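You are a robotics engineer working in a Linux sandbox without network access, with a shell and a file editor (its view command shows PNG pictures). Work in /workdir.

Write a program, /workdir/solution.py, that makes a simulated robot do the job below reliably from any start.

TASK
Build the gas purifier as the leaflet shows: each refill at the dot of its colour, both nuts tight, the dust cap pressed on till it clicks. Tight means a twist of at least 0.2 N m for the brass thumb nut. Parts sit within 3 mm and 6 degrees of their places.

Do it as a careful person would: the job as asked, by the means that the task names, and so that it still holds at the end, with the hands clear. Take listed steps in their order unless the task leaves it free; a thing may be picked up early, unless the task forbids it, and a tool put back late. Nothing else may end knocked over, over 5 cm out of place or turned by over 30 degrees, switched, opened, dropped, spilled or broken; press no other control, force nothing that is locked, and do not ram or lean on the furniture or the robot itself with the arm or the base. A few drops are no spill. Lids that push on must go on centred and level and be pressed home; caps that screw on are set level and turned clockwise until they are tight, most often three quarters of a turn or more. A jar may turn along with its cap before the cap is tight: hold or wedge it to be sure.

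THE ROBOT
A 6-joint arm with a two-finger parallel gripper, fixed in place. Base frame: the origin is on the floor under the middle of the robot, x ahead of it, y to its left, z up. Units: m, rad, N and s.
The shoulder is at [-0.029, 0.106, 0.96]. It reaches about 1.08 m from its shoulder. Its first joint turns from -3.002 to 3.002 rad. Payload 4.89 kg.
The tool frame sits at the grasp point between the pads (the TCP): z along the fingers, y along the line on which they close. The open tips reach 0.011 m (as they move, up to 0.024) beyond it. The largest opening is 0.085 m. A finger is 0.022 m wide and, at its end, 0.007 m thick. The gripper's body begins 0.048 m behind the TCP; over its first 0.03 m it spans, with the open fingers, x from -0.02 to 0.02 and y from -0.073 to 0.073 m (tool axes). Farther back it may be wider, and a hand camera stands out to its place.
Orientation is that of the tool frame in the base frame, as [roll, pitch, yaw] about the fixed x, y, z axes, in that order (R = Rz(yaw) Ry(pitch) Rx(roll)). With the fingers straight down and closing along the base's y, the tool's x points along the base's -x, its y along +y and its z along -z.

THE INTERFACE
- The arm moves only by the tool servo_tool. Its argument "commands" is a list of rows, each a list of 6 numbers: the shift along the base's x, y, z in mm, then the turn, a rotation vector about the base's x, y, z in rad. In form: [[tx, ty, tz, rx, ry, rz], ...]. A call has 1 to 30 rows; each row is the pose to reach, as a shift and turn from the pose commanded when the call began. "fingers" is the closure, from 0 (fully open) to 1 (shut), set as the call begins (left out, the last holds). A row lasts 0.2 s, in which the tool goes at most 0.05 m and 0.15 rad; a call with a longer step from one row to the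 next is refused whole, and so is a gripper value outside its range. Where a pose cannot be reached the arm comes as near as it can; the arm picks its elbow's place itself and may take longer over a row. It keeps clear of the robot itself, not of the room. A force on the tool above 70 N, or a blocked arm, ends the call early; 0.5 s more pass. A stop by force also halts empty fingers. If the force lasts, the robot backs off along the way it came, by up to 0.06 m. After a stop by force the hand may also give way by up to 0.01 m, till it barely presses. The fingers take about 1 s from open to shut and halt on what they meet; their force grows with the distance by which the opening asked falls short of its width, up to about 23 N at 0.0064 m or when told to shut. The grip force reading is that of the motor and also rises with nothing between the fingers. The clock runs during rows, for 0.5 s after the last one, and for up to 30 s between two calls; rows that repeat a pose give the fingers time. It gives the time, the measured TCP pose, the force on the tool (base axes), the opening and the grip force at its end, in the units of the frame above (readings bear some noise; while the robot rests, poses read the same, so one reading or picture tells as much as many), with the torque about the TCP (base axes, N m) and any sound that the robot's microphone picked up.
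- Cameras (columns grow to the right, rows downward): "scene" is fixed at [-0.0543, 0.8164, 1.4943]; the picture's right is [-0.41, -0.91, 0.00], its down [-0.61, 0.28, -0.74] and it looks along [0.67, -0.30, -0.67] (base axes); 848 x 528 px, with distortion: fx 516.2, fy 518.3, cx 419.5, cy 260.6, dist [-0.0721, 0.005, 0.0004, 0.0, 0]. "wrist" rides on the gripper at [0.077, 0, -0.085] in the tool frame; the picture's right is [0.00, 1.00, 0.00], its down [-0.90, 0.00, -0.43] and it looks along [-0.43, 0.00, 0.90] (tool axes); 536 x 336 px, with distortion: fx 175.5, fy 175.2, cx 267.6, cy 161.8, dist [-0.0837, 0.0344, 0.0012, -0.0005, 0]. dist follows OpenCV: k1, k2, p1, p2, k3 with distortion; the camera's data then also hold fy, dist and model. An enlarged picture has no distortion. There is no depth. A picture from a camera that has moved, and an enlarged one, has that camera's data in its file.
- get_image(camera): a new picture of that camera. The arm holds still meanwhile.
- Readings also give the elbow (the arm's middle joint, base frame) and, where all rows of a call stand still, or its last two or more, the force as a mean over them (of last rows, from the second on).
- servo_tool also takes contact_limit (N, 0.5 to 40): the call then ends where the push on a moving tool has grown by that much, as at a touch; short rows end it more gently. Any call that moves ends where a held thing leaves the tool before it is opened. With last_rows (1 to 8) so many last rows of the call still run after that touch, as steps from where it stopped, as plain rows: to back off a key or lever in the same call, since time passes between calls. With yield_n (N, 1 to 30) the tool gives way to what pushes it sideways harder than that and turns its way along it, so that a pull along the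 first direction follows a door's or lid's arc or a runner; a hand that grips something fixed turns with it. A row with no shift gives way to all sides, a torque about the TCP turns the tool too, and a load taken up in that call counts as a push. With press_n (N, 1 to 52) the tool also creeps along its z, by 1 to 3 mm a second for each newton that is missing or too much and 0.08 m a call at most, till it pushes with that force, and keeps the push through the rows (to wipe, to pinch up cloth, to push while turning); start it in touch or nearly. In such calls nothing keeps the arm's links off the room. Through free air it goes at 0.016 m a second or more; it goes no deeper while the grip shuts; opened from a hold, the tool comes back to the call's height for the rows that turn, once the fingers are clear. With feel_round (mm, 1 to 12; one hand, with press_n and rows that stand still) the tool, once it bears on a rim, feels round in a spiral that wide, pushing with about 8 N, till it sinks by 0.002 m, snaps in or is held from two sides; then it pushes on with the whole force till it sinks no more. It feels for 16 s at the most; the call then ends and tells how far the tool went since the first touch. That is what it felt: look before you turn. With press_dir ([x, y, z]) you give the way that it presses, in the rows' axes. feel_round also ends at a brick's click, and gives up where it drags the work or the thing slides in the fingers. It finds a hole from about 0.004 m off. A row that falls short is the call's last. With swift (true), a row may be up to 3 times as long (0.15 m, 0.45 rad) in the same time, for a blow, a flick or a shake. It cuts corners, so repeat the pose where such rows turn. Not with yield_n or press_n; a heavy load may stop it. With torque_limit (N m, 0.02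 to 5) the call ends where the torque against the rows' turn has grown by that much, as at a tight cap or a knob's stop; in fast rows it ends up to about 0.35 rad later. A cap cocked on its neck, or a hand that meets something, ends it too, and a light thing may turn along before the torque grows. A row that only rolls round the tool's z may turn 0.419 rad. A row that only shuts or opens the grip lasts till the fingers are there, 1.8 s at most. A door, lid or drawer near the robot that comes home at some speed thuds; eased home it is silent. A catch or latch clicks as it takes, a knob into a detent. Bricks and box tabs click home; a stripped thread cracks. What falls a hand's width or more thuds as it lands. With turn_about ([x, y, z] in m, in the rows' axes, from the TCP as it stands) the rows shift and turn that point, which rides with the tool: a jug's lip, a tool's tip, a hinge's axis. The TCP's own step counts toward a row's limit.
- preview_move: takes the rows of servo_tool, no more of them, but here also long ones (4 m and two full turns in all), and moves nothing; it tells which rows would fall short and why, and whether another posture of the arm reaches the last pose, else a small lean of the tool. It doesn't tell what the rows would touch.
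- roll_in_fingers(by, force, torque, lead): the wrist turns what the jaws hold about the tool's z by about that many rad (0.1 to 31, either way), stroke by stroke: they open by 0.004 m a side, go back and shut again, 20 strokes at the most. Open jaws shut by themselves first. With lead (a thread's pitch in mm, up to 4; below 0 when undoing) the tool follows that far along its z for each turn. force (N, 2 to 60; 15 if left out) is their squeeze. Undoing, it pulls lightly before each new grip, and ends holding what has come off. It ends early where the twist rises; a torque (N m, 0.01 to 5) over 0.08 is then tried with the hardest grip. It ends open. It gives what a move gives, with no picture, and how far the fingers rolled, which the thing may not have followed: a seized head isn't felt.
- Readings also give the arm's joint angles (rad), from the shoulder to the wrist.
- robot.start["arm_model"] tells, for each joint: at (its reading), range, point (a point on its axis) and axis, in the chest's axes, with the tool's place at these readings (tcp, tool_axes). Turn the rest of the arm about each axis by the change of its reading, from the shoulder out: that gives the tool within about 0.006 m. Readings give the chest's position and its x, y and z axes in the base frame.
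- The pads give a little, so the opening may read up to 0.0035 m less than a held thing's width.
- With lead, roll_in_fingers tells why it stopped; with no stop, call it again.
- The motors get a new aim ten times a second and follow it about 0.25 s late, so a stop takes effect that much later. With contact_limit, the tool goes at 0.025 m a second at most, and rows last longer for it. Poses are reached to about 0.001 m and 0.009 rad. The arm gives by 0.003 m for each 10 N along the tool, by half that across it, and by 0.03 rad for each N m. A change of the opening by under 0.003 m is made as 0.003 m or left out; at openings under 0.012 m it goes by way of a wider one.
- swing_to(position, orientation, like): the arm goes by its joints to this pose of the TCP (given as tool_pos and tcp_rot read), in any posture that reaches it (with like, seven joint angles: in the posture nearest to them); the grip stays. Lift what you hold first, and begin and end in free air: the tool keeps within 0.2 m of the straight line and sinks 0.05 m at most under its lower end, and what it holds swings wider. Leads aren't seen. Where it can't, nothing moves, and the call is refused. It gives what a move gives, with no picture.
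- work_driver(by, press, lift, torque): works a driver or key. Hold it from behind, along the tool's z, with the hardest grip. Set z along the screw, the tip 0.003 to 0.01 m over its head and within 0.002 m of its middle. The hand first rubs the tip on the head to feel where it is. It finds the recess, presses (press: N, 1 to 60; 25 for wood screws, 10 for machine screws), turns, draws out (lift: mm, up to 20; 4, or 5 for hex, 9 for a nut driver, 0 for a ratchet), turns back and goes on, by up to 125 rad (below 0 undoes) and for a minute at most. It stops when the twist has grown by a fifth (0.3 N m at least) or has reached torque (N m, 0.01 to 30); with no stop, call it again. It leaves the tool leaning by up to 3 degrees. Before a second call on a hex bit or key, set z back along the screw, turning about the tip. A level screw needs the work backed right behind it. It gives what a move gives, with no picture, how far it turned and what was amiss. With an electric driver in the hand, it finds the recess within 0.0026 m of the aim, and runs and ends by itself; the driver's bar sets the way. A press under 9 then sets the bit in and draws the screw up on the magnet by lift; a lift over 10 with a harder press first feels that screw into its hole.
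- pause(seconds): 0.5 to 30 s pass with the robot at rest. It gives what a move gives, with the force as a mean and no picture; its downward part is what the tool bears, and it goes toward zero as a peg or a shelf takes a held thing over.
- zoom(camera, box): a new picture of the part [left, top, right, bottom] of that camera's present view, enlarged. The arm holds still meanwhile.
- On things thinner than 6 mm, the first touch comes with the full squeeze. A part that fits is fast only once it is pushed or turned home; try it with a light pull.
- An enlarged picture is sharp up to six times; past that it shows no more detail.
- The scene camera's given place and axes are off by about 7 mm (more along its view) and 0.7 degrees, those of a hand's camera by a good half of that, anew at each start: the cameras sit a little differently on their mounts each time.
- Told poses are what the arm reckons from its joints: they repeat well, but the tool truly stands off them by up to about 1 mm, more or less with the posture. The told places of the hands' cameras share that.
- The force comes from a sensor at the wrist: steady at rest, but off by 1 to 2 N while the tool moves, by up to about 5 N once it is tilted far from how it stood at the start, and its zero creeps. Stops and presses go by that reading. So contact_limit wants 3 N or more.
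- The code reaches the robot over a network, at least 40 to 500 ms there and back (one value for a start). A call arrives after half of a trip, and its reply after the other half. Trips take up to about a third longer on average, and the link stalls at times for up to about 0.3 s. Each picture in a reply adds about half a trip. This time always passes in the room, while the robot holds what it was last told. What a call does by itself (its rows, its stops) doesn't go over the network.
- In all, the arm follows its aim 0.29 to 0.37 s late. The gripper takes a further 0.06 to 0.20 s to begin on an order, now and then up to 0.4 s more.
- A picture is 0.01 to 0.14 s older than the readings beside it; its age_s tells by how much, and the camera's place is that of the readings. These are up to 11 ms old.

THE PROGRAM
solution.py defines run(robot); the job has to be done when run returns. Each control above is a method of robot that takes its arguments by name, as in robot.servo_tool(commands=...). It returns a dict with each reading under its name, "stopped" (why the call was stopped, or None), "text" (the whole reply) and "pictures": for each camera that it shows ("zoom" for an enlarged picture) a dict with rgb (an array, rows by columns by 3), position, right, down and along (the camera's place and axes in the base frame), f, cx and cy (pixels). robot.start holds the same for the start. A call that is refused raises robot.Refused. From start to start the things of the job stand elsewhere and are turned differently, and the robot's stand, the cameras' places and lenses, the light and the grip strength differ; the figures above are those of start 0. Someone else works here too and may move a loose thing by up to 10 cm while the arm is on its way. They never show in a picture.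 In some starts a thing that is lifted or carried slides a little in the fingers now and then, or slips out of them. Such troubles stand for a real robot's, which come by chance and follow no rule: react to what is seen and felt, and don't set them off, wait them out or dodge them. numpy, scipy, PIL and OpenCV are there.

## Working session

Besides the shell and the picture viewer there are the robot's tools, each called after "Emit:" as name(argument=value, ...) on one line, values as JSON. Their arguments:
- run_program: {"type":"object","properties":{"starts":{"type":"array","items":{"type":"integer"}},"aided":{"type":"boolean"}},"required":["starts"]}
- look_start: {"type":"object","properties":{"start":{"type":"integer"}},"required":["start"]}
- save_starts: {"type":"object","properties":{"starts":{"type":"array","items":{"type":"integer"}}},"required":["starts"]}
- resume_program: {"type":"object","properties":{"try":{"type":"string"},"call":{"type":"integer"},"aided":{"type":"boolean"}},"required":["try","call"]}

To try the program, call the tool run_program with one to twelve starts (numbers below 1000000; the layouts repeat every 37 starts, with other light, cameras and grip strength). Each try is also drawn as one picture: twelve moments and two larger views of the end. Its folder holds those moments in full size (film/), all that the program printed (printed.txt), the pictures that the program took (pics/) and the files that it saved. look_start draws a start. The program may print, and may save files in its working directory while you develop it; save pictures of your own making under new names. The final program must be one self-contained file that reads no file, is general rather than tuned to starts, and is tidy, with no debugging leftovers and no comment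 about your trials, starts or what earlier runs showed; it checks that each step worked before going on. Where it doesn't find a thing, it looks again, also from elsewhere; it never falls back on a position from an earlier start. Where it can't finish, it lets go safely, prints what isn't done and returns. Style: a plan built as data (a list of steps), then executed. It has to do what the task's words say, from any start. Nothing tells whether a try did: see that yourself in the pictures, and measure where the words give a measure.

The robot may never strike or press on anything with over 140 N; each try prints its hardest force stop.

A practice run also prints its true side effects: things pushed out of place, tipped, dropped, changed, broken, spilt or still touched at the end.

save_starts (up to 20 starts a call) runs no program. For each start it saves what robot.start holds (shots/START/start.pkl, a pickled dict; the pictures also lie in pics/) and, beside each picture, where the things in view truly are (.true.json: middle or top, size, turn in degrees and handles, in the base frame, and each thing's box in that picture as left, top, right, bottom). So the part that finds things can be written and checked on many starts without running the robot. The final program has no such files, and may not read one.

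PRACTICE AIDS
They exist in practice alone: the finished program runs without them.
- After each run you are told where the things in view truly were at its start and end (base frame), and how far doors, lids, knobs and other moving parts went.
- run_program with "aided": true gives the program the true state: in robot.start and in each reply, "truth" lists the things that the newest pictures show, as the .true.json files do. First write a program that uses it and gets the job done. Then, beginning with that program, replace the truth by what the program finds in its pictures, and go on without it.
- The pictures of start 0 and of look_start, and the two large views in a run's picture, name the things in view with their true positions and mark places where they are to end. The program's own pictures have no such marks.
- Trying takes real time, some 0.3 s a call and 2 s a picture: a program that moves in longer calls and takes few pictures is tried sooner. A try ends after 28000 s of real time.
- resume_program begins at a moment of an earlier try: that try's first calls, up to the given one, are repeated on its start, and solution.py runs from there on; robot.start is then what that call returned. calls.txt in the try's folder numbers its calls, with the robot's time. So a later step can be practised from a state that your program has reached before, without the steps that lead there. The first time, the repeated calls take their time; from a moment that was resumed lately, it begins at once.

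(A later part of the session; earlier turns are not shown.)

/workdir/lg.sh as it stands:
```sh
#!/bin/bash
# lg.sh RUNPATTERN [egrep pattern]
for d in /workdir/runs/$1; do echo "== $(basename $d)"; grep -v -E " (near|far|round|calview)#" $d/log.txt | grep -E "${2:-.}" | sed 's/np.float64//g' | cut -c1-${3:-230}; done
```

Emit:
run_program(starts=[0,1,2,4], aided=true)

```text
start 0: the program ran to its end; ended at 998 s after 615 calls; force stops 0; side effects: none; picture: runs/032_start0/film.png
truly, at the start (base frame, m): purifier base middle [0.662, 0.518, 0.838], turned 160.0 degrees; red seal ring middle [0.316, 0.699, 0.768], turned -48.0 degrees; bronze frit middle [0.368, 0.745, 0.768], turned -48.0 degrees; blue moisture refill middle [0.569, 0.732, 0.794], turned -38.0 degrees; clear sleeve middle [0.893, 0.386, 0.809], turned 33.0 degrees; sleeve head middle [0.779, 0.374, 0.772], turned 81.0 degrees; red seal ring middle [0.366, 0.643, 0.768], turned -48.0 degrees; bronze frit middle [0.418, 0.689, 0.768], turned -48.0 degrees; green oxygen refill middle [0.494, 0.809, 0.794], turned -31.0 degrees; clear sleeve middle [0.989, 0.42, 0.801], turned 163.0 degrees; sleeve head middle [0.859, 0.308, 0.772], turned -45.0 degrees; red seal ring middle [0.416, 0.587, 0.768], turned -48.0 degrees; bronze frit middle [0.468, 0.634, 0.768], turned -48.0 degrees; black hydrocarbon refill middle [0.517, 0.755, 0.794], turned 144.0 degrees; clear sleeve middle [0.929, 0.48, 0.801], turned -27.0 degrees; sleeve head middle [0.912, 0.255, 0.772], turned -45.0 degrees
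truly, at the end (base frame, m): purifier base middle [0.662, 0.518, 0.838], turned 160.0 degrees; red seal ring middle [0.654, 0.517, 0.779], turned -167.0 degrees; bronze frit middle [0.368, 0.745, 0.768], turned -48.0 degrees; blue moisture refill middle [0.569, 0.732, 0.794], turned -38.0 degrees; clear sleeve middle [0.893, 0.386, 0.809], turned 33.0 degrees; sleeve head middle [0.779, 0.374, 0.772], turned 81.0 degrees; red seal ring middle [0.604, 0.577, 0.79], turned -133.0 degrees; bronze frit middle [0.418, 0.689, 0.768], turned -48.0 degrees; green oxygen refill middle [0.494, 0.809, 0.794], turned -31.0 degrees; clear sleeve middle [0.989, 0.42, 0.801], turned 163.0 degrees; sleeve head middle [0.859, 0.308, 0.772], turned -45.0 degrees; red seal ring middle [0.711, 0.497, 0.779], turned 89.0 degrees; bronze frit middle [0.468, 0.634, 0.768], turned -48.0 degrees; black hydrocarbon refill middle [0.517, 0.755, 0.794], turned 144.0 degrees; clear sleeve middle [0.929, 0.48, 0.801], turned -27.0 degrees; sleeve head middle [0.912, 0.255, 0.772], turned -45.0 degrees
dust cap on the port: the dust cap is not where it was seen
seal ring at the green dot: the seal ring has slipped out
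seal ring at the black dot: the seal ring is not where it was seen
seal ring at the black dot: there is no room to grip the seal ring
seal ring at the black dot: there is no room to grip the seal ring
seal ring at the black dot: the seal ring is not where it was seen
seal ring at the black dot: there is no room to grip the seal ring
seal ring at the black dot: there is no room to grip the seal ring
seal ring at the black dot: there is no room to grip the seal ring
Traceback (most recent call last):
  File "solution.py", line 1934, in run
    B.carry_out(step)
    ~~~~~~~~~~~^^^^^^
  File "solution.py", line 1686, in carry_out
    raise Trouble(f"{ATTEMPTS} attempts have failed")
<run_path>.Trouble: 7 attempts have failed

start 1: the program ran to its end; ended at 1717 s after 1025 calls; force stops 0; side effects: none; picture: runs/032_start1/film.png
truly, at the start (base frame, m): purifier base middle [0.61, 0.444, 0.838], turned 62.0 degrees; red seal ring middle [0.29, 0.66, 0.768], turned -46.0 degrees; bronze frit middle [0.34, 0.709, 0.768], turned -46.0 degrees; blue moisture refill middle [0.527, 0.649, 0.794], turned 17.0 degrees; clear sleeve middle [0.781, 0.565, 0.801], turned -138.0 degrees; sleeve head middle [0.771, 0.325, 0.772], turned -45.0 degrees; red seal ring middle [0.342, 0.606, 0.768], turned -46.0 degrees; bronze frit middle [0.393, 0.655, 0.768], turned -46.0 degrees; green oxygen refill middle [0.463, 0.77, 0.794], turned 170.0 degrees; clear sleeve middle [0.964, 0.375, 0.801], turned -93.0 degrees; sleeve head middle [0.824, 0.272, 0.772], turned -45.0 degrees; red seal ring middle [0.395, 0.552, 0.768], turned -46.0 degrees; bronze frit middle [0.445, 0.601, 0.768], turned -46.0 degrees; black hydrocarbon refill middle [0.48,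 0.711, 0.794], turned -70.0 degrees; clear sleeve middle [0.919, 0.302, 0.809], turned 71.0 degrees; sleeve head middle [0.877, 0.219, 0.772], turned -45.0 degrees
truly, at the end (base frame, m): purifier base middle [0.61, 0.444, 0.838], turned 62.0 degrees; red seal ring middle [0.64, 0.505, 0.779], turned 118.0 degrees; bronze frit middle [0.639, 0.504, 0.795], turned 83.0 degrees; blue moisture refill middle [0.583, 0.399, 0.836], turned 76.0 degrees; clear sleeve middle [0.781, 0.565, 0.801], turned -138.0 degrees; sleeve head middle [0.771, 0.325, 0.772], turned -45.0 degrees; red seal ring middle [0.611, 0.451, 0.779], turned 5.0 degrees; bronze frit middle [0.61, 0.452, 0.795], turned 36.0 degrees; green oxygen refill middle [0.611, 0.451, 0.836], turned -58.0 degrees; clear sleeve middle [0.964, 0.375, 0.801], turned -93.0 degrees; sleeve head middle [0.824, 0.272, 0.772], turned -45.0 degrees; red seal ring middle [0.583, 0.399, 0.779], turned -1.0 degrees; bronze frit middle [0.582, 0.399, 0.795], turned 30.0 degrees; black hydrocarbon refill middle [0.642, 0.446, 0.789], turned 2.0 degrees; clear sleeve middle [0.919, 0.302, 0.809], turned 71.0 degrees; sleeve head middle [0.877, 0.219, 0.772], turned -45.0 degrees
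seal ring at the blue dot: the seal ring has slipped out
seal ring at the blue dot: the seal ring has slipped out
seal ring at the blue dot: the seal ring does not come up
frit at the blue dot: stopped in row 10: the held thing left the tool; the commanded pose is now the measured one
black refill at its dot: the top of the black refill is -6 mm off
black refill at its dot: no loose black refill is to be seen
black refill at its dot: no loose black refill is to be seen
black refill at its dot: no loose black refill is to be seen
black refill at its dot: no loose black refill is to be seen
black refill at its dot: no loose black refill is to be seen
black refill at its dot: no loose black refill is to be seen
Traceback (most recent call last):
  File "solution.py", line 1934, in run
    B.carry_out(step)
    ~~~~~~~~~~~^^^^^^
  File "solution.py", line 1686, in carry_out
    raise Trouble(f"{ATTEMPTS} attempts have failed")
<run_path>.Trouble: 7 attempts have failed

start 2: the program ran to its end; ended at 1355 s after 843 calls; force stops 0; side effects: pur refill2 on the floor; picture: runs/032_start2/film.png
truly, at the start (base frame, m): purifier base middle [0.656, 0.51, 0.838], turned -65.0 degrees; red seal ring middle [0.331, 0.699, 0.768], turned -45.0 degrees; bronze frit middle [0.38, 0.749, 0.768], turned -45.0 degrees; blue moisture refill middle [0.55, 0.706, 0.794], turned -45.0 degrees; clear sleeve middle [0.98, 0.431, 0.801], turned -121.0 degrees; sleeve head middle [0.802, 0.398, 0.772], turned -118.0 degrees; red seal ring middle [0.384, 0.646, 0.768], turned -45.0 degrees; bronze frit middle [0.433, 0.695, 0.768], turned -45.0 degrees; green oxygen refill middle [0.468, 0.822, 0.794], turned -36.0 degrees; clear sleeve middle [0.806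, 0.541, 0.801], turned 76.0 degrees; sleeve head middle [0.859, 0.308, 0.772], turned -45.0 degrees; red seal ring middle [0.437, 0.593, 0.768], turned -45.0 degrees; bronze frit middle [0.486, 0.642, 0.768], turned -45.0 degrees; black hydrocarbon refill middle [0.509, 0.778, 0.794], turned 168.0 degrees; clear sleeve middle [0.936, 0.32, 0.809], turned -101.0 degrees; sleeve head middle [0.912, 0.255, 0.772], turned -45.0 degrees
truly, at the end (base frame, m): purifier base middle [0.656, 0.51, 0.838], turned -65.0 degrees; red seal ring middle [0.688, 0.451, 0.779], turned -30.0 degrees; bronze frit middle [0.688, 0.45, 0.795], turned -32.0 degrees; blue moisture refill middle [0.637, 0.559, 0.836], turned -11.0 degrees; clear sleeve middle [0.98, 0.431, 0.801], turned -121.0 degrees; sleeve head middle [0.802, 0.398, 0.772], turned -118.0 degrees; red seal ring middle [0.662, 0.505, 0.779], turned -111.0 degrees; bronze frit middle [0.662, 0.505, 0.795], turned -70.0 degrees; green oxygen refill middle [0.662, 0.505, 0.836], turned -71.0 degrees; clear sleeve middle [0.806, 0.541, 0.801], turned 76.0 degrees; sleeve head middle [0.859, 0.308, 0.772], turned -45.0 degrees; red seal ring middle [0.637, 0.559, 0.779], turned -21.0 degrees; bronze frit middle [0.637, 0.559, 0.795], turned -22.0 degrees; black hydrocarbon refill middle [0.436, 0.406, 0.012], turned -32.0 degrees; clear sleeve middle [0.936, 0.32, 0.809], turned -101.0 degrees; sleeve head middle [0.912, 0.255, 0.772], turned -45.0 degrees
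seal ring at the black dot: the fingers find no light grip on the seal ring
black refill at its dot: the top of the black refill is -6 mm off
black refill at its dot: no loose black refill is to be seen
black refill at its dot: no loose black refill is to be seen
black refill at its dot: no loose black refill is to be seen
black refill at its dot: no loose black refill is to be seen
black refill at its dot: no loose black refill is to be seen
black refill at its dot: no loose black refill is to be seen
Traceback (most recent call last):
  File "solution.py", line 1934, in run
    B.carry_out(step)
    ~~~~~~~~~~~^^^^^^
  File "solution.py", line 1686, in carry_out
    raise Trouble(f"{ATTEMPTS} attempts have failed")
<run_path>.Trouble: 7 attempts have failed

start 4: the program ran to its end; ended at 1181 s after 706 calls; force stops 0; side effects: none; picture: runs/032_start4/film.png
truly, at the start (base frame, m): purifier base middle [0.52, 0.537, 0.838], turned 68.0 degrees; red seal ring middle [0.214, 0.728, 0.768], turned -47.0 degrees; bronze frit middle [0.265, 0.776, 0.768], turned -47.0 degrees; blue moisture refill middle [0.472, 0.739, 0.794], turned 176.0 degrees; clear sleeve middle [0.735, 0.592, 0.801], turned 8.0 degrees; sleeve head middle [0.7, 0.396, 0.772], turned -45.0 degrees; red seal ring middle [0.266, 0.673, 0.768], turned -47.0 degrees; bronze frit middle [0.316, 0.722, 0.768], turned -47.0 degrees; green oxygen refill middle [0.29, 0.946, 0.786], turned 86.0 degrees; clear sleeve middle [0.902, 0.39, 0.801], turned 156.0 degrees; sleeve head middle [0.753, 0.343, 0.772], turned -45.0 degrees; red seal ring middle [0.317, 0.619, 0.768], turned -47.0 degrees; bronze frit middle [0.368, 0.667, 0.768], turned -47.0 degrees; black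 hydrocarbon refill middle [0.426, 0.813, 0.794], turned 161.0 degrees; clear sleeve middle [0.749, 0.481, 0.809], turned 126.0 degrees; sleeve head middle [0.806, 0.29, 0.772], turned -45.0 degrees
truly, at the end (base frame, m): purifier base middle [0.52, 0.537, 0.838], turned 68.0 degrees; red seal ring middle [0.519, 0.545, 0.779], turned 3.0 degrees; bronze frit middle [0.265, 0.776, 0.768], turned -47.0 degrees; blue moisture refill middle [0.472, 0.739, 0.794], turned 176.0 degrees; clear sleeve middle [0.735, 0.592, 0.801], turned 8.0 degrees; sleeve head middle [0.7, 0.396, 0.772], turned -45.0 degrees; red seal ring middle [0.409, 0.563, 0.752], turned -95.0 degrees; bronze frit middle [0.316, 0.722, 0.768], turned -47.0 degrees; green oxygen refill middle [0.29, 0.946, 0.786], turned 86.0 degrees; clear sleeve middle [0.902, 0.39, 0.801], turned 156.0 degrees; sleeve head middle [0.753, 0.343, 0.772], turned -45.0 degrees; red seal ring middle [0.498, 0.49, 0.779], turned 3.0 degrees; bronze frit middle [0.368, 0.667, 0.768], turned -47.0 degrees; black hydrocarbon refill middle [0.426, 0.813, 0.794], turned 161.0 degrees; clear sleeve middle [0.749, 0.481, 0.809], turned 126.0 degrees; sleeve head middle [0.806, 0.29, 0.772], turned -45.0 degrees
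seal ring at the blue dot: the seal ring has slipped out
seal ring at the green dot: the seal ring has slipped out
seal ring at the black dot: there is no free way for the arm
seal ring at the black dot: the seal ring does not come up
seal ring at the black dot: there is no free way for the arm
seal ring at the black dot: there is no free way for the arm
seal ring at the black dot: the seal ring has slipped out
seal ring at the black dot: there is no free way for the arm
seal ring at the black dot: the seal ring has slipped out
Traceback (most recent call last):
  File "solution.py", line 1934, in run
    B.carry_out(step)
    ~~~~~~~~~~~^^^^^^
  File "solution.py", line 1686, in carry_out
    raise Trouble(f"{ATTEMPTS} attempts have failed")
<run_path>.Trouble: 7 attempts have failed
```

```bash
cd /workdir; ./lg.sh '032_start0' | grep -v -E "found|base#" | cut -c1-190 | head -150
```

```text
== 032_start0
   0.0 sight#0 True
   5.7 first#1 True
  20.8 cal#2 1.00 750.44 [1.15 3.05 -2.13] [-1.46 5.16 -6.68]
  48.3 STEP 0 dust cap on the port call 42
  86.3 seek#22 dust cap 1.49 ((0.84), 0.66, True) [0.76 -0.29 -1.62] 6.31 0.00
  86.3 carry ((5.2114791670597285), -10, -70)
  93.4 hover#24 0.09 0.00 [0.33 -0.63 0.01]
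  93.4 TROUBLE the dust cap is not where it was seen
 102.1 seek#26 dust cap 1.86 ((0.95), 0.91, True) [28.02 62.83 1.13] 7.44 0.00
 107.0 seek#29 dust cap 1.70 ((0.97), 0.74, True) [0.77 0.26 -0.60] 6.85 0.00
 107.0 carry ((11.488226085986874), -10, -70)
 113.2 hover#31 1.00 1.00 [-0.25 -0.49 0.22]
 116.0 down 0.00
 117.3 grip 14.80 22.70 [0.30 0.40 0.30]
 126.3 load#33 0.87 [0.87 0.31 0.37 0.06 0.10 0.34] [-0.18 0.12 -0.07] [-0.00 0.07 0.00] 14.80
 130.7 load#34 0.89 [0.89 0.27 0.33 0.13 0.13 0.32] [-0.15 0.09 -0.06] [-0.00 0.06 0.00] 14.80
 132.6 lined [0.11 0.06 14.11]
 134.4 lower [-0.10 -0.23 5.51] [-0.30 -0.60 0.90] [0.09 -0.04 0.01]
 136.7 heard heard: snap
 136.7 press 31.41 [-3.00 -2.80 13.30]
 139.7 STEP 1 seal ring at the blue dot call 82
 148.9 seek#37 seal ring 1.63 ((1.0), 0.63, True) [-0.20 0.36 0.66] 14.61 0.00
 148.9 carry ((3.919457269720292), 0, -40)
 154.9 hover#39 0.75 1.00 [0.04 -0.06 -0.37]
 157.6 down 0.00
 159.5 firm 39.80 12.90
 164.1 light 39.30 39.80 0.00
 168.7 light 39.10 39.80 0.10
 173.2 light 38.90 39.80 1.60
 175.6 load#40 0.64 [0.61 0.64 0.46 0.40 0.23 0.27] [-0.69 0.09 4.37] [-0.16 -0.78 -0.00] 38.60
 175.6 lift 7.20 2.98 0.40
 184.9 light 38.90 39.40 0.93
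 187.3 load#41 0.67 [0.67 0.65 0.40 0.32 0.26 0.26] [1.04 0.18 0.15] [-0.32 0.75 -0.00] 39.40
 187.3 lift 7.85 7.70 0.90
 194.1 load#43 0.70 [0.57 0.70 0.38 0.39 0.11 0.12] [-0.51 0.08 3.19] [-0.42 -1.11 -0.00] 39.40
 205.4 load#44 0.69 [0.69 0.63 0.35 0.26 0.07 0.08] [1.01 -0.03 0.19] [-0.20 0.50 -0.00] 39.40
 207.5 lined [0.39 -0.75 37.56]
 209.6 lower [0.26 -0.69 24.76] [0.90 0.30 0.90] [-0.07 0.15 0.02]
 211.3 round 39.40
 212.4 load#46 0.68 [0.68 0.68 0.36 0.27 0.13 0.12] [-0.40 -0.00 3.16] [-0.18 -0.95 -0.00] 39.40
 214.4 lined [-0.02 0.01 16.49]
 216.2 lower [-0.31 0.22 8.79] [0.80 0.70 0.50] [-0.14 0.14 0.02]
 220.6 lower [0.29 0.33 2.39] [0.80 0.40 0.80] [-0.10 0.17 0.01]
 227.1 top -0.52 [1.10 0.50 1.10]
 228.2 STEP 2 seal ring at the green dot call 139
 236.9 seek#49 seal ring 1.61 ((1.0), 0.61, True) [-0.16 0.59 0.66] 14.75 0.00
 236.9 carry ((1.6465933567236144), 0, -40)
 239.6 hover#51 0.75 1.00 [0.07 -0.19 -0.40]
 242.2 down 0.00
 243.5 firm 39.80 13.40
 248.1 light 39.30 39.80 0.00
 252.7 light 39.10 39.80 0.07
 257.2 light 38.90 39.80 1.27
 259.4 load#52 0.63 [0.61 0.63 0.35 0.38 0.19 0.19] [-0.96 0.04 3.54] [-0.50 -0.43 0.00] 38.60
 259.4 lift 6.81 3.43 0.30
 266.5 heard heard: thud
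 266.5 load#54 0.21 [0.20 0.19 0.18 0.09 0.08 0.06] [0.08 -0.19 0.05] [-0.08 4.90 -0.00] 38.60
 269.3 TROUBLE the seal ring has slipped out
 335.6 seek#70 seal ring 1.60 ((1.0), 0.6, True) [-0.08 0.82 0.36] 14.64 0.00
 335.6 carry ((1.6458249152236122), 0, -40)
 338.2 hover#72 0.76 1.00 [0.04 -0.27 -0.42]
 340.8 down 0.00
 342.8 firm 39.40 11.20
 347.6 light 38.90 39.40 0.07
 352.3 light 38.70 39.40 0.07
 357.1 light 38.50 38.60 1.23
 359.2 load#73 0.73 [0.73 0.64 0.41 0.34 0.21 0.14] [0.70 -0.00 0.23] [-0.71 -0.24 0.00] 38.20
 359.2 lift 6.04 5.87 1.20
 364.8 load#75 0.68 [0.63 0.68 0.38 0.25 0.18 0.14] [-0.69 0.06 2.94] [-0.88 -1.10 0.00] 38.20
 368.9 load#76 0.67 [0.63 0.67 0.34 0.26 0.11 0.08] [-0.69 0.01 3.05] [-0.73 -0.91 -0.00] 38.20
 370.8 lined [0.43 -0.05 37.98]
 372.9 lower [0.34 -0.08 24.28] [1.00 0.10 0.50] [-0.03 0.16 0.02]
 374.1 round 38.60
 375.2 load#78 0.72 [0.72 0.68 0.36 0.27 0.12 0.11] [0.76 0.09 0.39] [-0.66 -0.70 0.00] 38.60
 377.2 lined [-1.15 0.33 16.18]
 378.9 lower [-0.74 0.37 11.38] [0.10 0.30 0.40] [-0.03 0.11 0.02]
 383.1 lower [-0.47 0.08 2.98] [1.20 0.70 0.20] [-0.10 0.17 0.00]
 389.5 top -0.70 [1.30 0.70 0.60]
 390.6 STEP 3 seal ring at the black dot call 246
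 494.0 seek#109 seal ring 0.96 ((0.7), 0.25, True) [-2.35 1.80 -7.29] 28.86 0.00
 494.0 carry ((10.017762851694462), 0, -40)
 496.8 hover#111 0.22 0.50 [-0.21 -0.49 -0.02]
 496.8 TROUBLE the seal ring is not where it was seen
 632.8 seek#150 seal ring 1.35 ((1.0), 0.5, False) [-0.25 0.90 -0.34] 25.09 33.11
 632.8 carry None
 632.8 stage None
 632.8 TROUBLE there is no room to grip the seal ring
 747.7 seek#181 seal ring 1.35 ((1.0), 0.5, False) [-0.12 0.83 -0.46] 25.11 33.58
 747.7 carry None
 747.7 stage None
 747.7 TROUBLE there is no room to grip the seal ring
 808.6 seek#198 seal ring 0.95 ((0.71), 0.24, True) [-2.39 1.73 -6.89] 29.15 0.00
 808.6 carry ((9.947154700176975), 0, -40)
 811.5 hover#200 0.20 0.50 [-0.72 -0.49 0.01]
 811.5 TROUBLE the seal ring is not where it was seen
 869.0 seek#216 seal ring 1.34 ((1.0), 0.49, False) [-0.26 0.72 -0.03] 25.50 33.33
 869.0 carry None
 869.0 stage None
 869.0 TROUBLE there is no room to grip the seal ring
 929.0 seek#233 seal ring 1.40 ((1.0), 0.55, False) [-0.22 0.74 -0.50] 25.03 33.08
 929.0 carry None
 929.0 stage None
 929.0 TROUBLE there is no room to grip the seal ring
 992.0 seek#250 seal ring 1.36 ((1.0), 0.51, False) [0.08 0.94 -0.39] 25.12 33.10
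 992.0 carry None
 992.0 stage None
 992.0 TROUBLE there is no room to grip the seal ring
 996.8 ERROR Trouble('7 attempts have failed')
```

```bash
cd /workdir && for s in 1 2 4; do ./lg.sh "032_start$s" 'STEP|firm|light|lift|load|heard|TROUBLE|lower|top|round |down' | awk '/STEP 1 /{p=1} /STEP 4 /{p=0} p' | sed -E 's/load#[0-9]+ ([0-9.]+) \[[^]]*\]/load \1/' | cut -c1-110; done
```

```text
 131.0 STEP 1 seal ring at the blue dot call 66
 146.7 down 0.00
 148.5 firm 39.50 12.70
 153.3 light 39.00 39.50 1.20
 155.5 load 0.61 [0.85 -0.11 0.16] [0.05 0.34 0.00] 39.10
 155.5 lift 6.54 6.43 0.50
 162.0 heard heard: thud
 162.0 load 0.10 [0.63 0.07 0.02] [0.11 -2.48 -0.00] 38.80
 165.3 TROUBLE the seal ring has slipped out
 236.6 down 0.00
 238.6 firm 39.50 12.20
 243.3 light 39.00 39.50 1.50
 245.7 load 0.60 [-0.64 -0.19 4.90] [0.39 -1.21 -0.00] 39.10
 245.7 lift 6.47 1.62 1.00
 255.2 light 39.00 39.50 0.30
 260.1 light 38.80 39.50 1.70
 262.5 load 0.67 [-0.34 -0.10 13.77] [0.12 -1.03 -0.00] 38.80
 262.5 lift 6.77 -6.91 0.10
 272.2 light 38.80 39.50 2.17
 277.1 light 39.00 39.50 0.10
 281.8 light 38.80 39.50 1.50
 284.0 load 0.65 [1.08 -0.06 0.19] [-0.02 0.38 0.00] 39.10
 284.0 lift 5.87 5.73 1.10
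 288.0 load 0.10 [0.35 0.01 0.01] [0.10 -1.59 0.00] 38.40
 290.8 TROUBLE the seal ring has slipped out
 362.5 down 0.00
 363.9 firm 39.50 12.30
 368.6 light 39.00 39.50 1.50
 371.0 load 0.61 [-0.71 -0.17 6.09] [0.14 -1.09 -0.00] 39.10
 371.0 lift 6.54 0.50 0.90
 380.3 light 39.00 39.50 0.33
 385.1 light 38.80 39.50 1.73
 387.4 load 0.60 [-0.49 -0.12 3.68] [-0.22 0.00 -0.00] 38.80
 387.4 lift 6.84 3.25 0.90
 397.0 light 38.80 39.10 0.03
 401.7 light 38.60 39.10 1.53
 403.9 load 0.62 [-0.25 -0.13 5.24] [-0.54 -1.88 -0.00] 38.80
 403.9 lift 6.09 0.88 0.70
 413.8 light 38.60 39.50 1.80
 418.5 light 38.80 39.50 2.23
 423.7 light 39.00 39.50 0.77
 425.9 load 0.35 [0.15 -0.17 8.72] [-0.12 0.53 0.00] 39.10
 425.9 lift 5.85 -2.82 0.10
 431.1 TROUBLE the seal ring does not come up
 500.1 down 0.00
 505.9 firm 39.50 9.70
 511.7 light 39.00 40.10 1.47
 513.9 load 0.36 [0.10 -0.34 7.48] [-0.51 -0.58 0.00] 39.10
 513.9 lift 6.16 -1.19 0.10
 523.9 light 39.00 40.10 1.30
 526.3 load 0.60 [1.29 -0.45 0.20] [-2.13 -1.01 0.00] 39.50
 526.3 lift 6.36 6.24 0.10
 530.2 load 0.54 [1.21 0.06 0.09] [-1.28 0.61 0.00] 39.50
 534.5 load 0.59 [1.33 0.07 0.07] [-1.87 -1.08 0.00] 39.50
 538.9 lower [0.25 0.00 24.70] [-0.20 -0.10 0.30] [-0.01 -0.05 0.03]
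 540.1 round 39.50
 541.3 load 0.56 [-0.23 -0.28 3.07] [-2.23 -1.32 0.00] 39.50
 545.2 lower [0.30 -0.69 9.00] [-0.10 0.00 0.70] [-0.02 -0.04 0.04]
 549.8 lower [0.86 0.40 4.50] [-0.30 0.90 0.90] [0.01 -0.08 0.02]
 555.9 top 8.26 [-0.70 0.00 0.30]
 563.3 top -0.84 [0.00 0.10 1.50]
 564.5 STEP 2 seal ring at the green dot call 345
 576.7 down 0.00
 578.1 firm 39.50 12.00
 582.9 light 39.00 39.50 0.90
 585.0 load 0.63 [-0.58 -0.25 12.92] [0.12 -0.94 0.00] 38.80
 585.0 lift 6.16 -6.67 0.10
 594.6 light 39.00 39.50 1.27
 597.0 load 0.62 [1.31 0.11 0.32] [-0.11 1.70 -0.00] 39.10
 597.0 lift 6.36 6.09 0.70
 601.1 load 0.66 [-0.54 -0.14 2.49] [1.09 -2.37 -0.00] 39.10
 605.5 load 0.61 [0.01 -0.10 4.04] [0.16 -1.54 -0.00] 39.10
 609.6 lower [-0.27 0.23 24.60] [-0.90 0.20 0.60] [-0.06 -0.16 0.04]
 611.5 round 39.50
 612.7 load 0.71 [-0.02 -0.10 4.34] [0.05 -2.76 0.00] 39.50
 617.1 lower [0.16 -0.05 0.08] [-0.50 0.00 0.60] [-0.03 -0.11 0.02]
 623.9 top -0.61 [0.40 0.20 1.70]
 625.0 STEP 3 seal ring at the black dot call 391
 637.7 down 0.00
 639.1 firm 38.80 10.00
 643.8 light 38.30 38.80 0.83
 646.0 load 0.73 [0.86 -0.17 0.38] [-0.19 -0.66 -0.00] 38.40
 646.0 lift 6.64 6.31 0.50
 653.8 load 0.68 [0.69 -0.22 0.30] [-0.27 0.09 0.00] 38.40
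 667.1 load 0.62 [0.77 0.00 0.21] [0.47 -0.18 -0.00] 38.40
 671.2 lower [0.04 -0.04 24.85] [-0.30 0.30 0.30] [-0.06 -0.07 0.03]
 673.1 round 38.80
 674.3 load 0.65 [0.90 -0.05 0.26] [0.26 -1.28 -0.00] 38.80
 678.0 lower [0.91 -0.04 11.80] [1.10 1.30 0.30] [-0.01 -0.03 0.03]
 682.4 lower [1.08 -0.02 11.51] [0.50 0.90 0.60] [-0.04 -0.01 0.04]
 683.5 load 0.66 [0.96 -0.10 0.28] [0.15 -1.28 -0.00] 38.80
 687.3 lower [0.94 -0.21 11.88] [0.50 1.10 1.20] [-0.09 -0.09 0.05]
 691.7 lower [1.11 -0.21 11.58] [0.20 0.90 0.60] [0.00 -0.10 0.04]
 692.9 load 0.75 [0.91 -0.14 0.31] [-0.00 -1.19 0.00] 38.80
 696.6 lower [0.65 -0.19 11.85] [0.50 1.30 0.60] [-0.08 -0.09 0.03]
 700.9 lower [1.01 -0.11 11.45] [1.70 3.60 0.80] [-0.01 -0.10 0.03]
 707.1 top 10.26 [-0.30 0.60 0.60]
 714.1 top -1.64 [-0.30 0.00 1.50]
 124.1 STEP 1 seal ring at the blue dot call 66
 139.0 down 0.00
 141.0 firm 40.10 19.60
 146.4 light 39.60 39.60 0.07
 151.2 light 39.40 39.60 0.03
 156.1 light 39.20 39.60 0.10
 160.9 light 39.00 39.60 2.43
 163.1 load 0.66 [-0.40 0.39 12.41] [-0.26 0.16 -0.00] 38.90
 163.1 lift 6.53 -5.79 0.10
 172.8 light 39.00 39.60 2.77
 177.6 light 39.20 39.60 0.73
 179.8 load 0.72 [0.56 0.49 0.05] [-0.31 -0.37 -0.00] 39.60
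 179.8 lift 6.53 6.47 0.30
 185.5 load 0.66 [0.42 0.46 0.02] [-0.08 -0.19 0.00] 39.60
 190.0 load 0.63 [0.41 0.48 0.05] [0.02 -0.12 -0.00] 39.60
 194.2 lower [0.22 -0.25 24.12] [0.90 -0.70 -0.10] [0.11 0.11 0.00]
 195.7 round 39.60
 196.9 load 0.70 [0.52 0.48 0.32] [-0.26 -1.29 -0.00] 39.60
 200.7 lower [0.30 0.47 9.79] [1.00 0.20 0.70] [0.04 0.16 -0.02]
 205.1 lower [0.20 -0.04 3.89] [0.80 0.30 0.20] [-0.02 0.13 0.00]
 211.9 top -1.25 [1.20 -0.10 1.40]
 213.2 STEP 2 seal ring at the green dot call 130
 225.4 down 0.00
 226.8 firm 40.10 19.40
 231.5 light 39.60 39.60 0.10
 236.3 light 39.40 39.60 0.07
 241.1 light 39.20 39.60 0.03
 245.9 light 39.00 39.60 2.57
 248.1 load 0.66 [-0.48 0.34 12.91] [-0.13 0.04 0.00] 38.90
 248.1 lift 6.58 -6.24 0.20
 258.0 light 39.00 39.60 2.67
 262.8 light 39.20 39.60 0.80
 265.1 load 0.69 [-0.45 0.44 0.37] [-0.33 0.54 -0.00] 39.60
 265.1 lift 6.68 6.31 0.50
 269.1 load 0.66 [-0.69 0.46 -0.05] [-0.08 -0.74 0.00] 39.60
 275.6 load 0.58 [-0.22 0.41 0.30] [0.07 0.73 0.00] 39.60
 280.1 lower [0.21 0.70 24.16] [0.60 -0.20 0.90] [0.03 0.09 -0.01]
 281.3 round 39.60
 282.4 load 0.58 [-0.10 0.42 0.28] [0.10 0.87 0.00] 39.60
 286.8 lower [-0.35 0.48 3.85] [0.70 0.10 0.70] [-0.01 0.10 -0.01]
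 293.4 top -1.25 [0.30 -0.70 1.70]
 294.5 STEP 3 seal ring at the black dot call 192
 308.3 down 0.00
 310.3 firm 38.90 16.40
 315.1 light 38.40 38.90 0.03
 319.9 light 38.20 38.40 1.70
 322.1 load 0.61 [-0.69 0.39 12.66] [-0.21 -0.26 -0.00] 37.90
 322.1 lift 6.24 -6.35 0.90
 331.9 light 38.20 38.40 2.33
 336.9 light 38.40 38.40 0.23
 341.6 light 38.20 38.40 0.07
 346.4 light 38.00 38.40 0.07
 351.2 light 37.80 38.40 3.27
 356.0 light 38.00 38.40 0.27
 361.0 light 37.80 38.40 3.43
 361.0 TROUBLE the fingers find no light grip on the seal ring
 381.5 down 0.00
 382.9 firm 38.40 15.30
 387.7 light 37.90 38.40 1.90
 392.5 light 38.10 38.40 0.20
 397.3 light 37.90 38.40 0.07
 402.1 light 37.70 38.40 3.17
 404.3 load 0.60 [-0.50 0.02 12.70] [-0.26 -0.02 -0.00] 37.70
 404.3 lift 7.08 -5.53 0.00
 414.0 light 37.70 38.40 3.00
 418.9 light 37.90 38.40 0.37
 421.1 load 0.68 [-0.18 0.46 0.08] [0.04 -1.09 -0.00] 38.40
 421.1 lift 6.68 6.60 0.00
 426.9 load 0.63 [-0.34 0.47 -0.13] [0.11 -0.20 0.00] 38.40
 431.2 load 0.71 [-0.37 0.51 0.14] [0.15 -1.62 0.00] 38.40
 435.4 lower [0.47 -0.14 24.52] [1.40 -0.40 1.30] [0.05 0.17 -0.02]
 437.4 round 38.40
 438.6 load 0.73 [-0.33 0.53 0.17] [0.12 -1.62 -0.00] 38.40
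 442.8 lower [-0.62 0.52 3.87] [1.10 -0.50 0.40] [0.08 0.15 -0.03]
 449.6 top -0.87 [0.80 0.00 1.70]
 137.3 STEP 1 seal ring at the blue dot call 66
 155.1 down 0.00
 156.6 firm 39.90 11.70
 162.4 light 39.40 39.90 0.03
 167.6 light 39.20 39.50 1.70
 169.8 load 0.67 [0.16 -0.21 0.10] [-0.21 1.03 0.00] 39.20
 169.8 lift 6.38 6.32 0.50
 177.4 heard heard: thud
 177.4 load 0.12 [0.19 0.27 -0.00] [-0.04 -0.20 0.00] 38.80
 181.1 TROUBLE the seal ring has slipped out
 248.0 down 0.00
 249.4 firm 38.80 9.80
 254.9 light 38.30 38.50 1.30
 257.1 load 0.65 [-0.46 -0.18 0.08] [0.42 1.24 0.00] 38.50
 257.1 lift 7.47 7.39 1.10
 263.3 load 0.63 [-0.03 -0.19 3.92] [0.61 0.62 -0.00] 38.50
 268.2 load 0.64 [-0.09 -0.22 4.07] [0.73 0.33 -0.00] 38.50
 273.1 lower [-0.07 -0.07 24.85] [0.30 -0.50 0.20] [0.05 0.03 0.00]
 275.2 round 38.50
 276.5 load 0.73 [-0.34 -0.26 4.75] [0.56 -1.15 0.00] 38.50
 281.5 lower [0.17 -0.18 0.21] [0.10 -0.40 -0.40] [0.04 0.00 -0.02]
 288.4 top -1.57 [0.50 -0.40 0.70]
 289.7 STEP 2 seal ring at the green dot call 159
 305.9 down 0.00
 308.0 firm 38.80 9.90
 313.4 light 38.30 38.50 0.73
 315.6 load 0.69 [0.33 -0.17 0.10] [-0.14 -0.07 -0.00] 38.50
 315.6 lift 6.49 6.39 0.90
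 319.9 load 0.16 [0.37 0.19 -0.04] [-0.05 -2.95 0.00] 38.10
 323.4 TROUBLE the seal ring has slipped out
 392.4 down 0.00
 393.9 firm 39.90 12.90
 399.2 light 39.40 39.90 0.13
 404.4 light 39.20 39.90 1.67
 406.6 load 0.71 [-0.64 -0.23 7.09] [-0.08 -1.12 0.00] 39.50
 406.6 lift 7.36 0.33 0.80
 417.3 light 39.20 39.50 0.33
 422.6 light 39.00 39.50 2.03
 425.1 load 0.67 [-1.13 -0.27 9.11] [-0.13 -1.08 0.00] 39.20
 425.1 lift 7.63 -1.44 0.40
 435.3 light 39.00 39.50 0.67
 437.5 load 0.70 [-0.74 -0.17 3.27] [0.70 -1.19 -0.00] 39.90
 437.5 lift 6.71 3.39 0.70
 442.2 load 0.70 [-0.34 -0.17 2.22] [0.90 0.34 0.00] 39.90
 447.0 load 0.68 [-0.42 -0.22 2.32] [0.86 0.03 -0.00] 39.90
 452.1 lower [0.04 -0.06 24.63] [0.70 -0.70 -0.30] [0.09 0.07 -0.01]
 453.9 round 39.90
 455.2 load 0.67 [-0.50 -0.19 2.56] [1.12 -0.22 -0.00] 39.90
 460.2 lower [-0.36 0.30 2.12] [0.40 -0.60 -0.20] [0.08 0.02 -0.02]
 467.2 top -1.42 [1.20 -0.40 0.20]
 468.4 STEP 3 seal ring at the black dot call 274
 484.3 down 0.00
 486.6 firm 33.30 0.00
 492.6 light 39.00 39.50 0.03
 497.7 light 38.80 38.80 0.33
 502.9 light 38.60 38.80 0.03
 508.2 light 38.40 38.80 0.07
 513.4 light 38.20 38.50 1.03
 515.9 load 0.73 [-0.70 -0.12 9.22] [0.29 -1.90 0.00] 37.40
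 515.9 lift 2.51 -6.57 0.00
 526.3 light 38.20 38.80 0.03
 531.6 light 38.00 38.50 1.50
 533.9 load 0.82 [-0.12 -0.16 0.12] [0.13 -1.27 -0.00] 38.50
 533.9 lift 2.31 2.19 2.20
 533.9 TROUBLE there is no free way for the arm
 542.4 heard heard: thud
 542.4 load 0.03 [-0.32 -0.11 -0.01] [0.05 0.88 -0.00] 37.40
 625.4 down 2.15
 628.3 firm 36.00 0.90
 633.6 light 39.00 39.20 0.63
 636.1 load 0.55 [-0.98 -0.13 14.24] [-0.17 -1.17 0.00] 38.80
 636.1 lift 3.20 -10.99 0.10
 646.5 light 39.00 39.20 0.90
 649.0 load 0.55 [-1.08 -0.33 13.04] [0.04 -2.00 -0.00] 39.20
 649.0 lift 3.00 -10.04 1.10
 660.0 light 39.00 39.20 0.93
 662.2 load 0.57 [-0.24 -0.30 11.32] [0.28 -1.06 0.00] 38.80
 662.2 lift 2.70 -8.57 0.10
 672.9 light 39.00 39.20 1.20
 675.2 load 0.58 [-0.40 -0.27 10.13] [0.03 -0.72 0.00] 38.80
 675.2 lift 2.20 -7.88 0.10
 680.7 TROUBLE the seal ring does not come up
 753.6 down 2.80
 756.3 firm 36.00 1.00
 761.5 light 39.00 39.20 0.83
 764.0 load 0.63 [-0.00 -0.19 0.05] [0.17 0.07 -0.00] 39.20
 764.0 lift 2.34 2.29 0.90
 764.0 TROUBLE there is no free way for the arm
 771.8 load 0.02 [-0.04 0.14 0.00] [-0.01 0.24 -0.00] 38.80
 848.6 down 0.00
 850.6 firm 31.80 2.60
 856.4 light 39.00 39.50 0.63
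 858.7 load 0.68 [-0.86 -0.20 0.03] [0.01 -2.07 -0.00] 39.50
 858.7 lift 2.08 2.05 0.10
 858.7 TROUBLE there is no free way for the arm
 866.6 load 0.74 [-0.79 -0.26 -0.03] [-0.09 -2.22 0.00] 39.50
 936.3 down 2.78
 939.6 firm 36.00 1.80
 945.0 light 39.00 39.50 0.60
 947.5 load 0.72 [-0.43 -0.26 12.19] [-0.06 -0.65 -0.00] 38.80
 947.5 lift 2.35 -9.75 0.20
 957.9 light 39.00 39.20 1.03
 960.4 load 0.65 [-0.18 -0.20 0.30] [-0.12 -0.09 0.00] 39.20
 960.4 lift 2.09 1.79 1.40
 967.0 load 0.10 [-0.04 0.29 3.13] [-0.15 -0.78 0.00] 38.80
 970.2 TROUBLE the seal ring has slipped out
1040.3 down 2.54
1044.7 firm 35.30 1.00
1049.9 light 39.00 37.40 1.10
1052.4 load 0.72 [-0.49 -0.26 11.59] [0.14 -0.56 -0.00] 40.30
1052.4 lift 2.64 -9.32 0.00
1063.0 light 39.00 39.20 0.07
1068.1 light 38.80 39.20 0.07
1073.5 light 38.60 38.50 0.80
1075.8 load 0.62 [-0.11 -0.26 0.06] [-0.13 0.87 0.00] 38.50
1075.8 lift 2.40 2.34 0.90
1075.8 TROUBLE there is no free way for the arm
1082.6 load 0.69 [-0.28 -0.27 0.03] [-0.07 -2.01 -0.00] 38.50
1155.9 down 2.52
1158.7 firm 36.00 1.60
1163.8 light 39.00 39.20 0.83
1166.3 load 0.65 [-0.01 0.00 0.02] [-0.62 0.73 -0.00] 39.20
1166.3 lift 2.93 2.92 1.00
1173.0 load 0.17 [-0.04 -0.16 0.05] [0.19 -5.84 -0.01] 38.80
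1176.2 TROUBLE the seal ring has slipped out
```

```bash
cd /workdir && for r in 026_start0 026_start2 029_start0 029_start2 025_start1; do ./lg.sh "$r" | grep -v -E "found|base#|seek|carry|part#|sight|first|cal#" | awk '/STEP 1 /{p=1} /STEP 4 /{p=0} p' | cut -c1-150 | head -48; done
```

```text
  48.5 STEP 1 seal ring at the blue dot call 42
  94.1 down None [-0.49 0.03 0.83]
  96.1 grip 38.60 23.00 [0.00 0.10 0.40]
  97.2 raise [0.12 -0.46 35.37] 0.00 17.00 [0.20 0.40 -0.40]
  97.2 TROUBLE the fingers did not close on the part
 100.2 STEP 2 seal ring at the green dot call 56
 112.2 down None [-0.15 0.23 0.23]
 114.2 grip 40.20 22.90 [1.00 0.20 -0.20]
 115.1 raise [-0.66 -0.68 34.57] 12.90 1.00 [1.20 0.00 0.00]
 115.1 TROUBLE the fingers did not close on the part
 117.9 STEP 3 seal ring at the black dot call 70
 123.6 TROUBLE no grip
  50.9 STEP 1 seal ring at the blue dot call 42
  96.3 down None [0.66 -0.30 0.14]
  97.9 grip 39.60 41.20 [0.50 -0.60 0.40]
  99.2 raise [0.40 0.30 34.76] 18.70 40.30 [0.80 0.20 -0.20]
 100.8 load#25 0.42 [-0.75 0.28 -0.75] [0.21 -0.01 0.17] 18.70
 107.6 load#27 0.29 [-0.50 0.20 0.14] [-0.09 4.11 -0.96] 18.70
 110.6 over#29 0 None 38.40 41.40
 112.0 over#30 -2 None 39.60 41.10
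 113.6 over#31 -4 None 40.10 40.70
 115.1 over#32 -6 None 40.10 40.60
 116.9 over#33 -10 None 40.10 40.60
 119.5 insert#34 stopped in row 9:  [-0.22 0.94 14.09] 40.10 [1.20 0.40 0.60] [0.06 0.01 0.01]
 122.6 check#35 
 122.6 STEP 2 seal ring at the green dot call 77
 136.1 down None [0.01 0.43 0.03]
 137.7 grip 38.40 39.00 [1.00 -0.10 0.50]
 138.8 raise [0.62 0.21 34.77] 0.00 2.90 [1.00 -0.10 0.30]
 138.8 TROUBLE the fingers did not close on the part
 142.0 STEP 3 seal ring at the black dot call 91
 147.6 TROUBLE no grip
  51.1 STEP 1 seal ring at the blue dot call 42
  87.2 TROUBLE no grip
  93.5 STEP 2 seal ring at the green dot call 50
  98.9 TROUBLE no grip
 103.4 STEP 3 seal ring at the black dot call 58
 108.9 TROUBLE no grip
```

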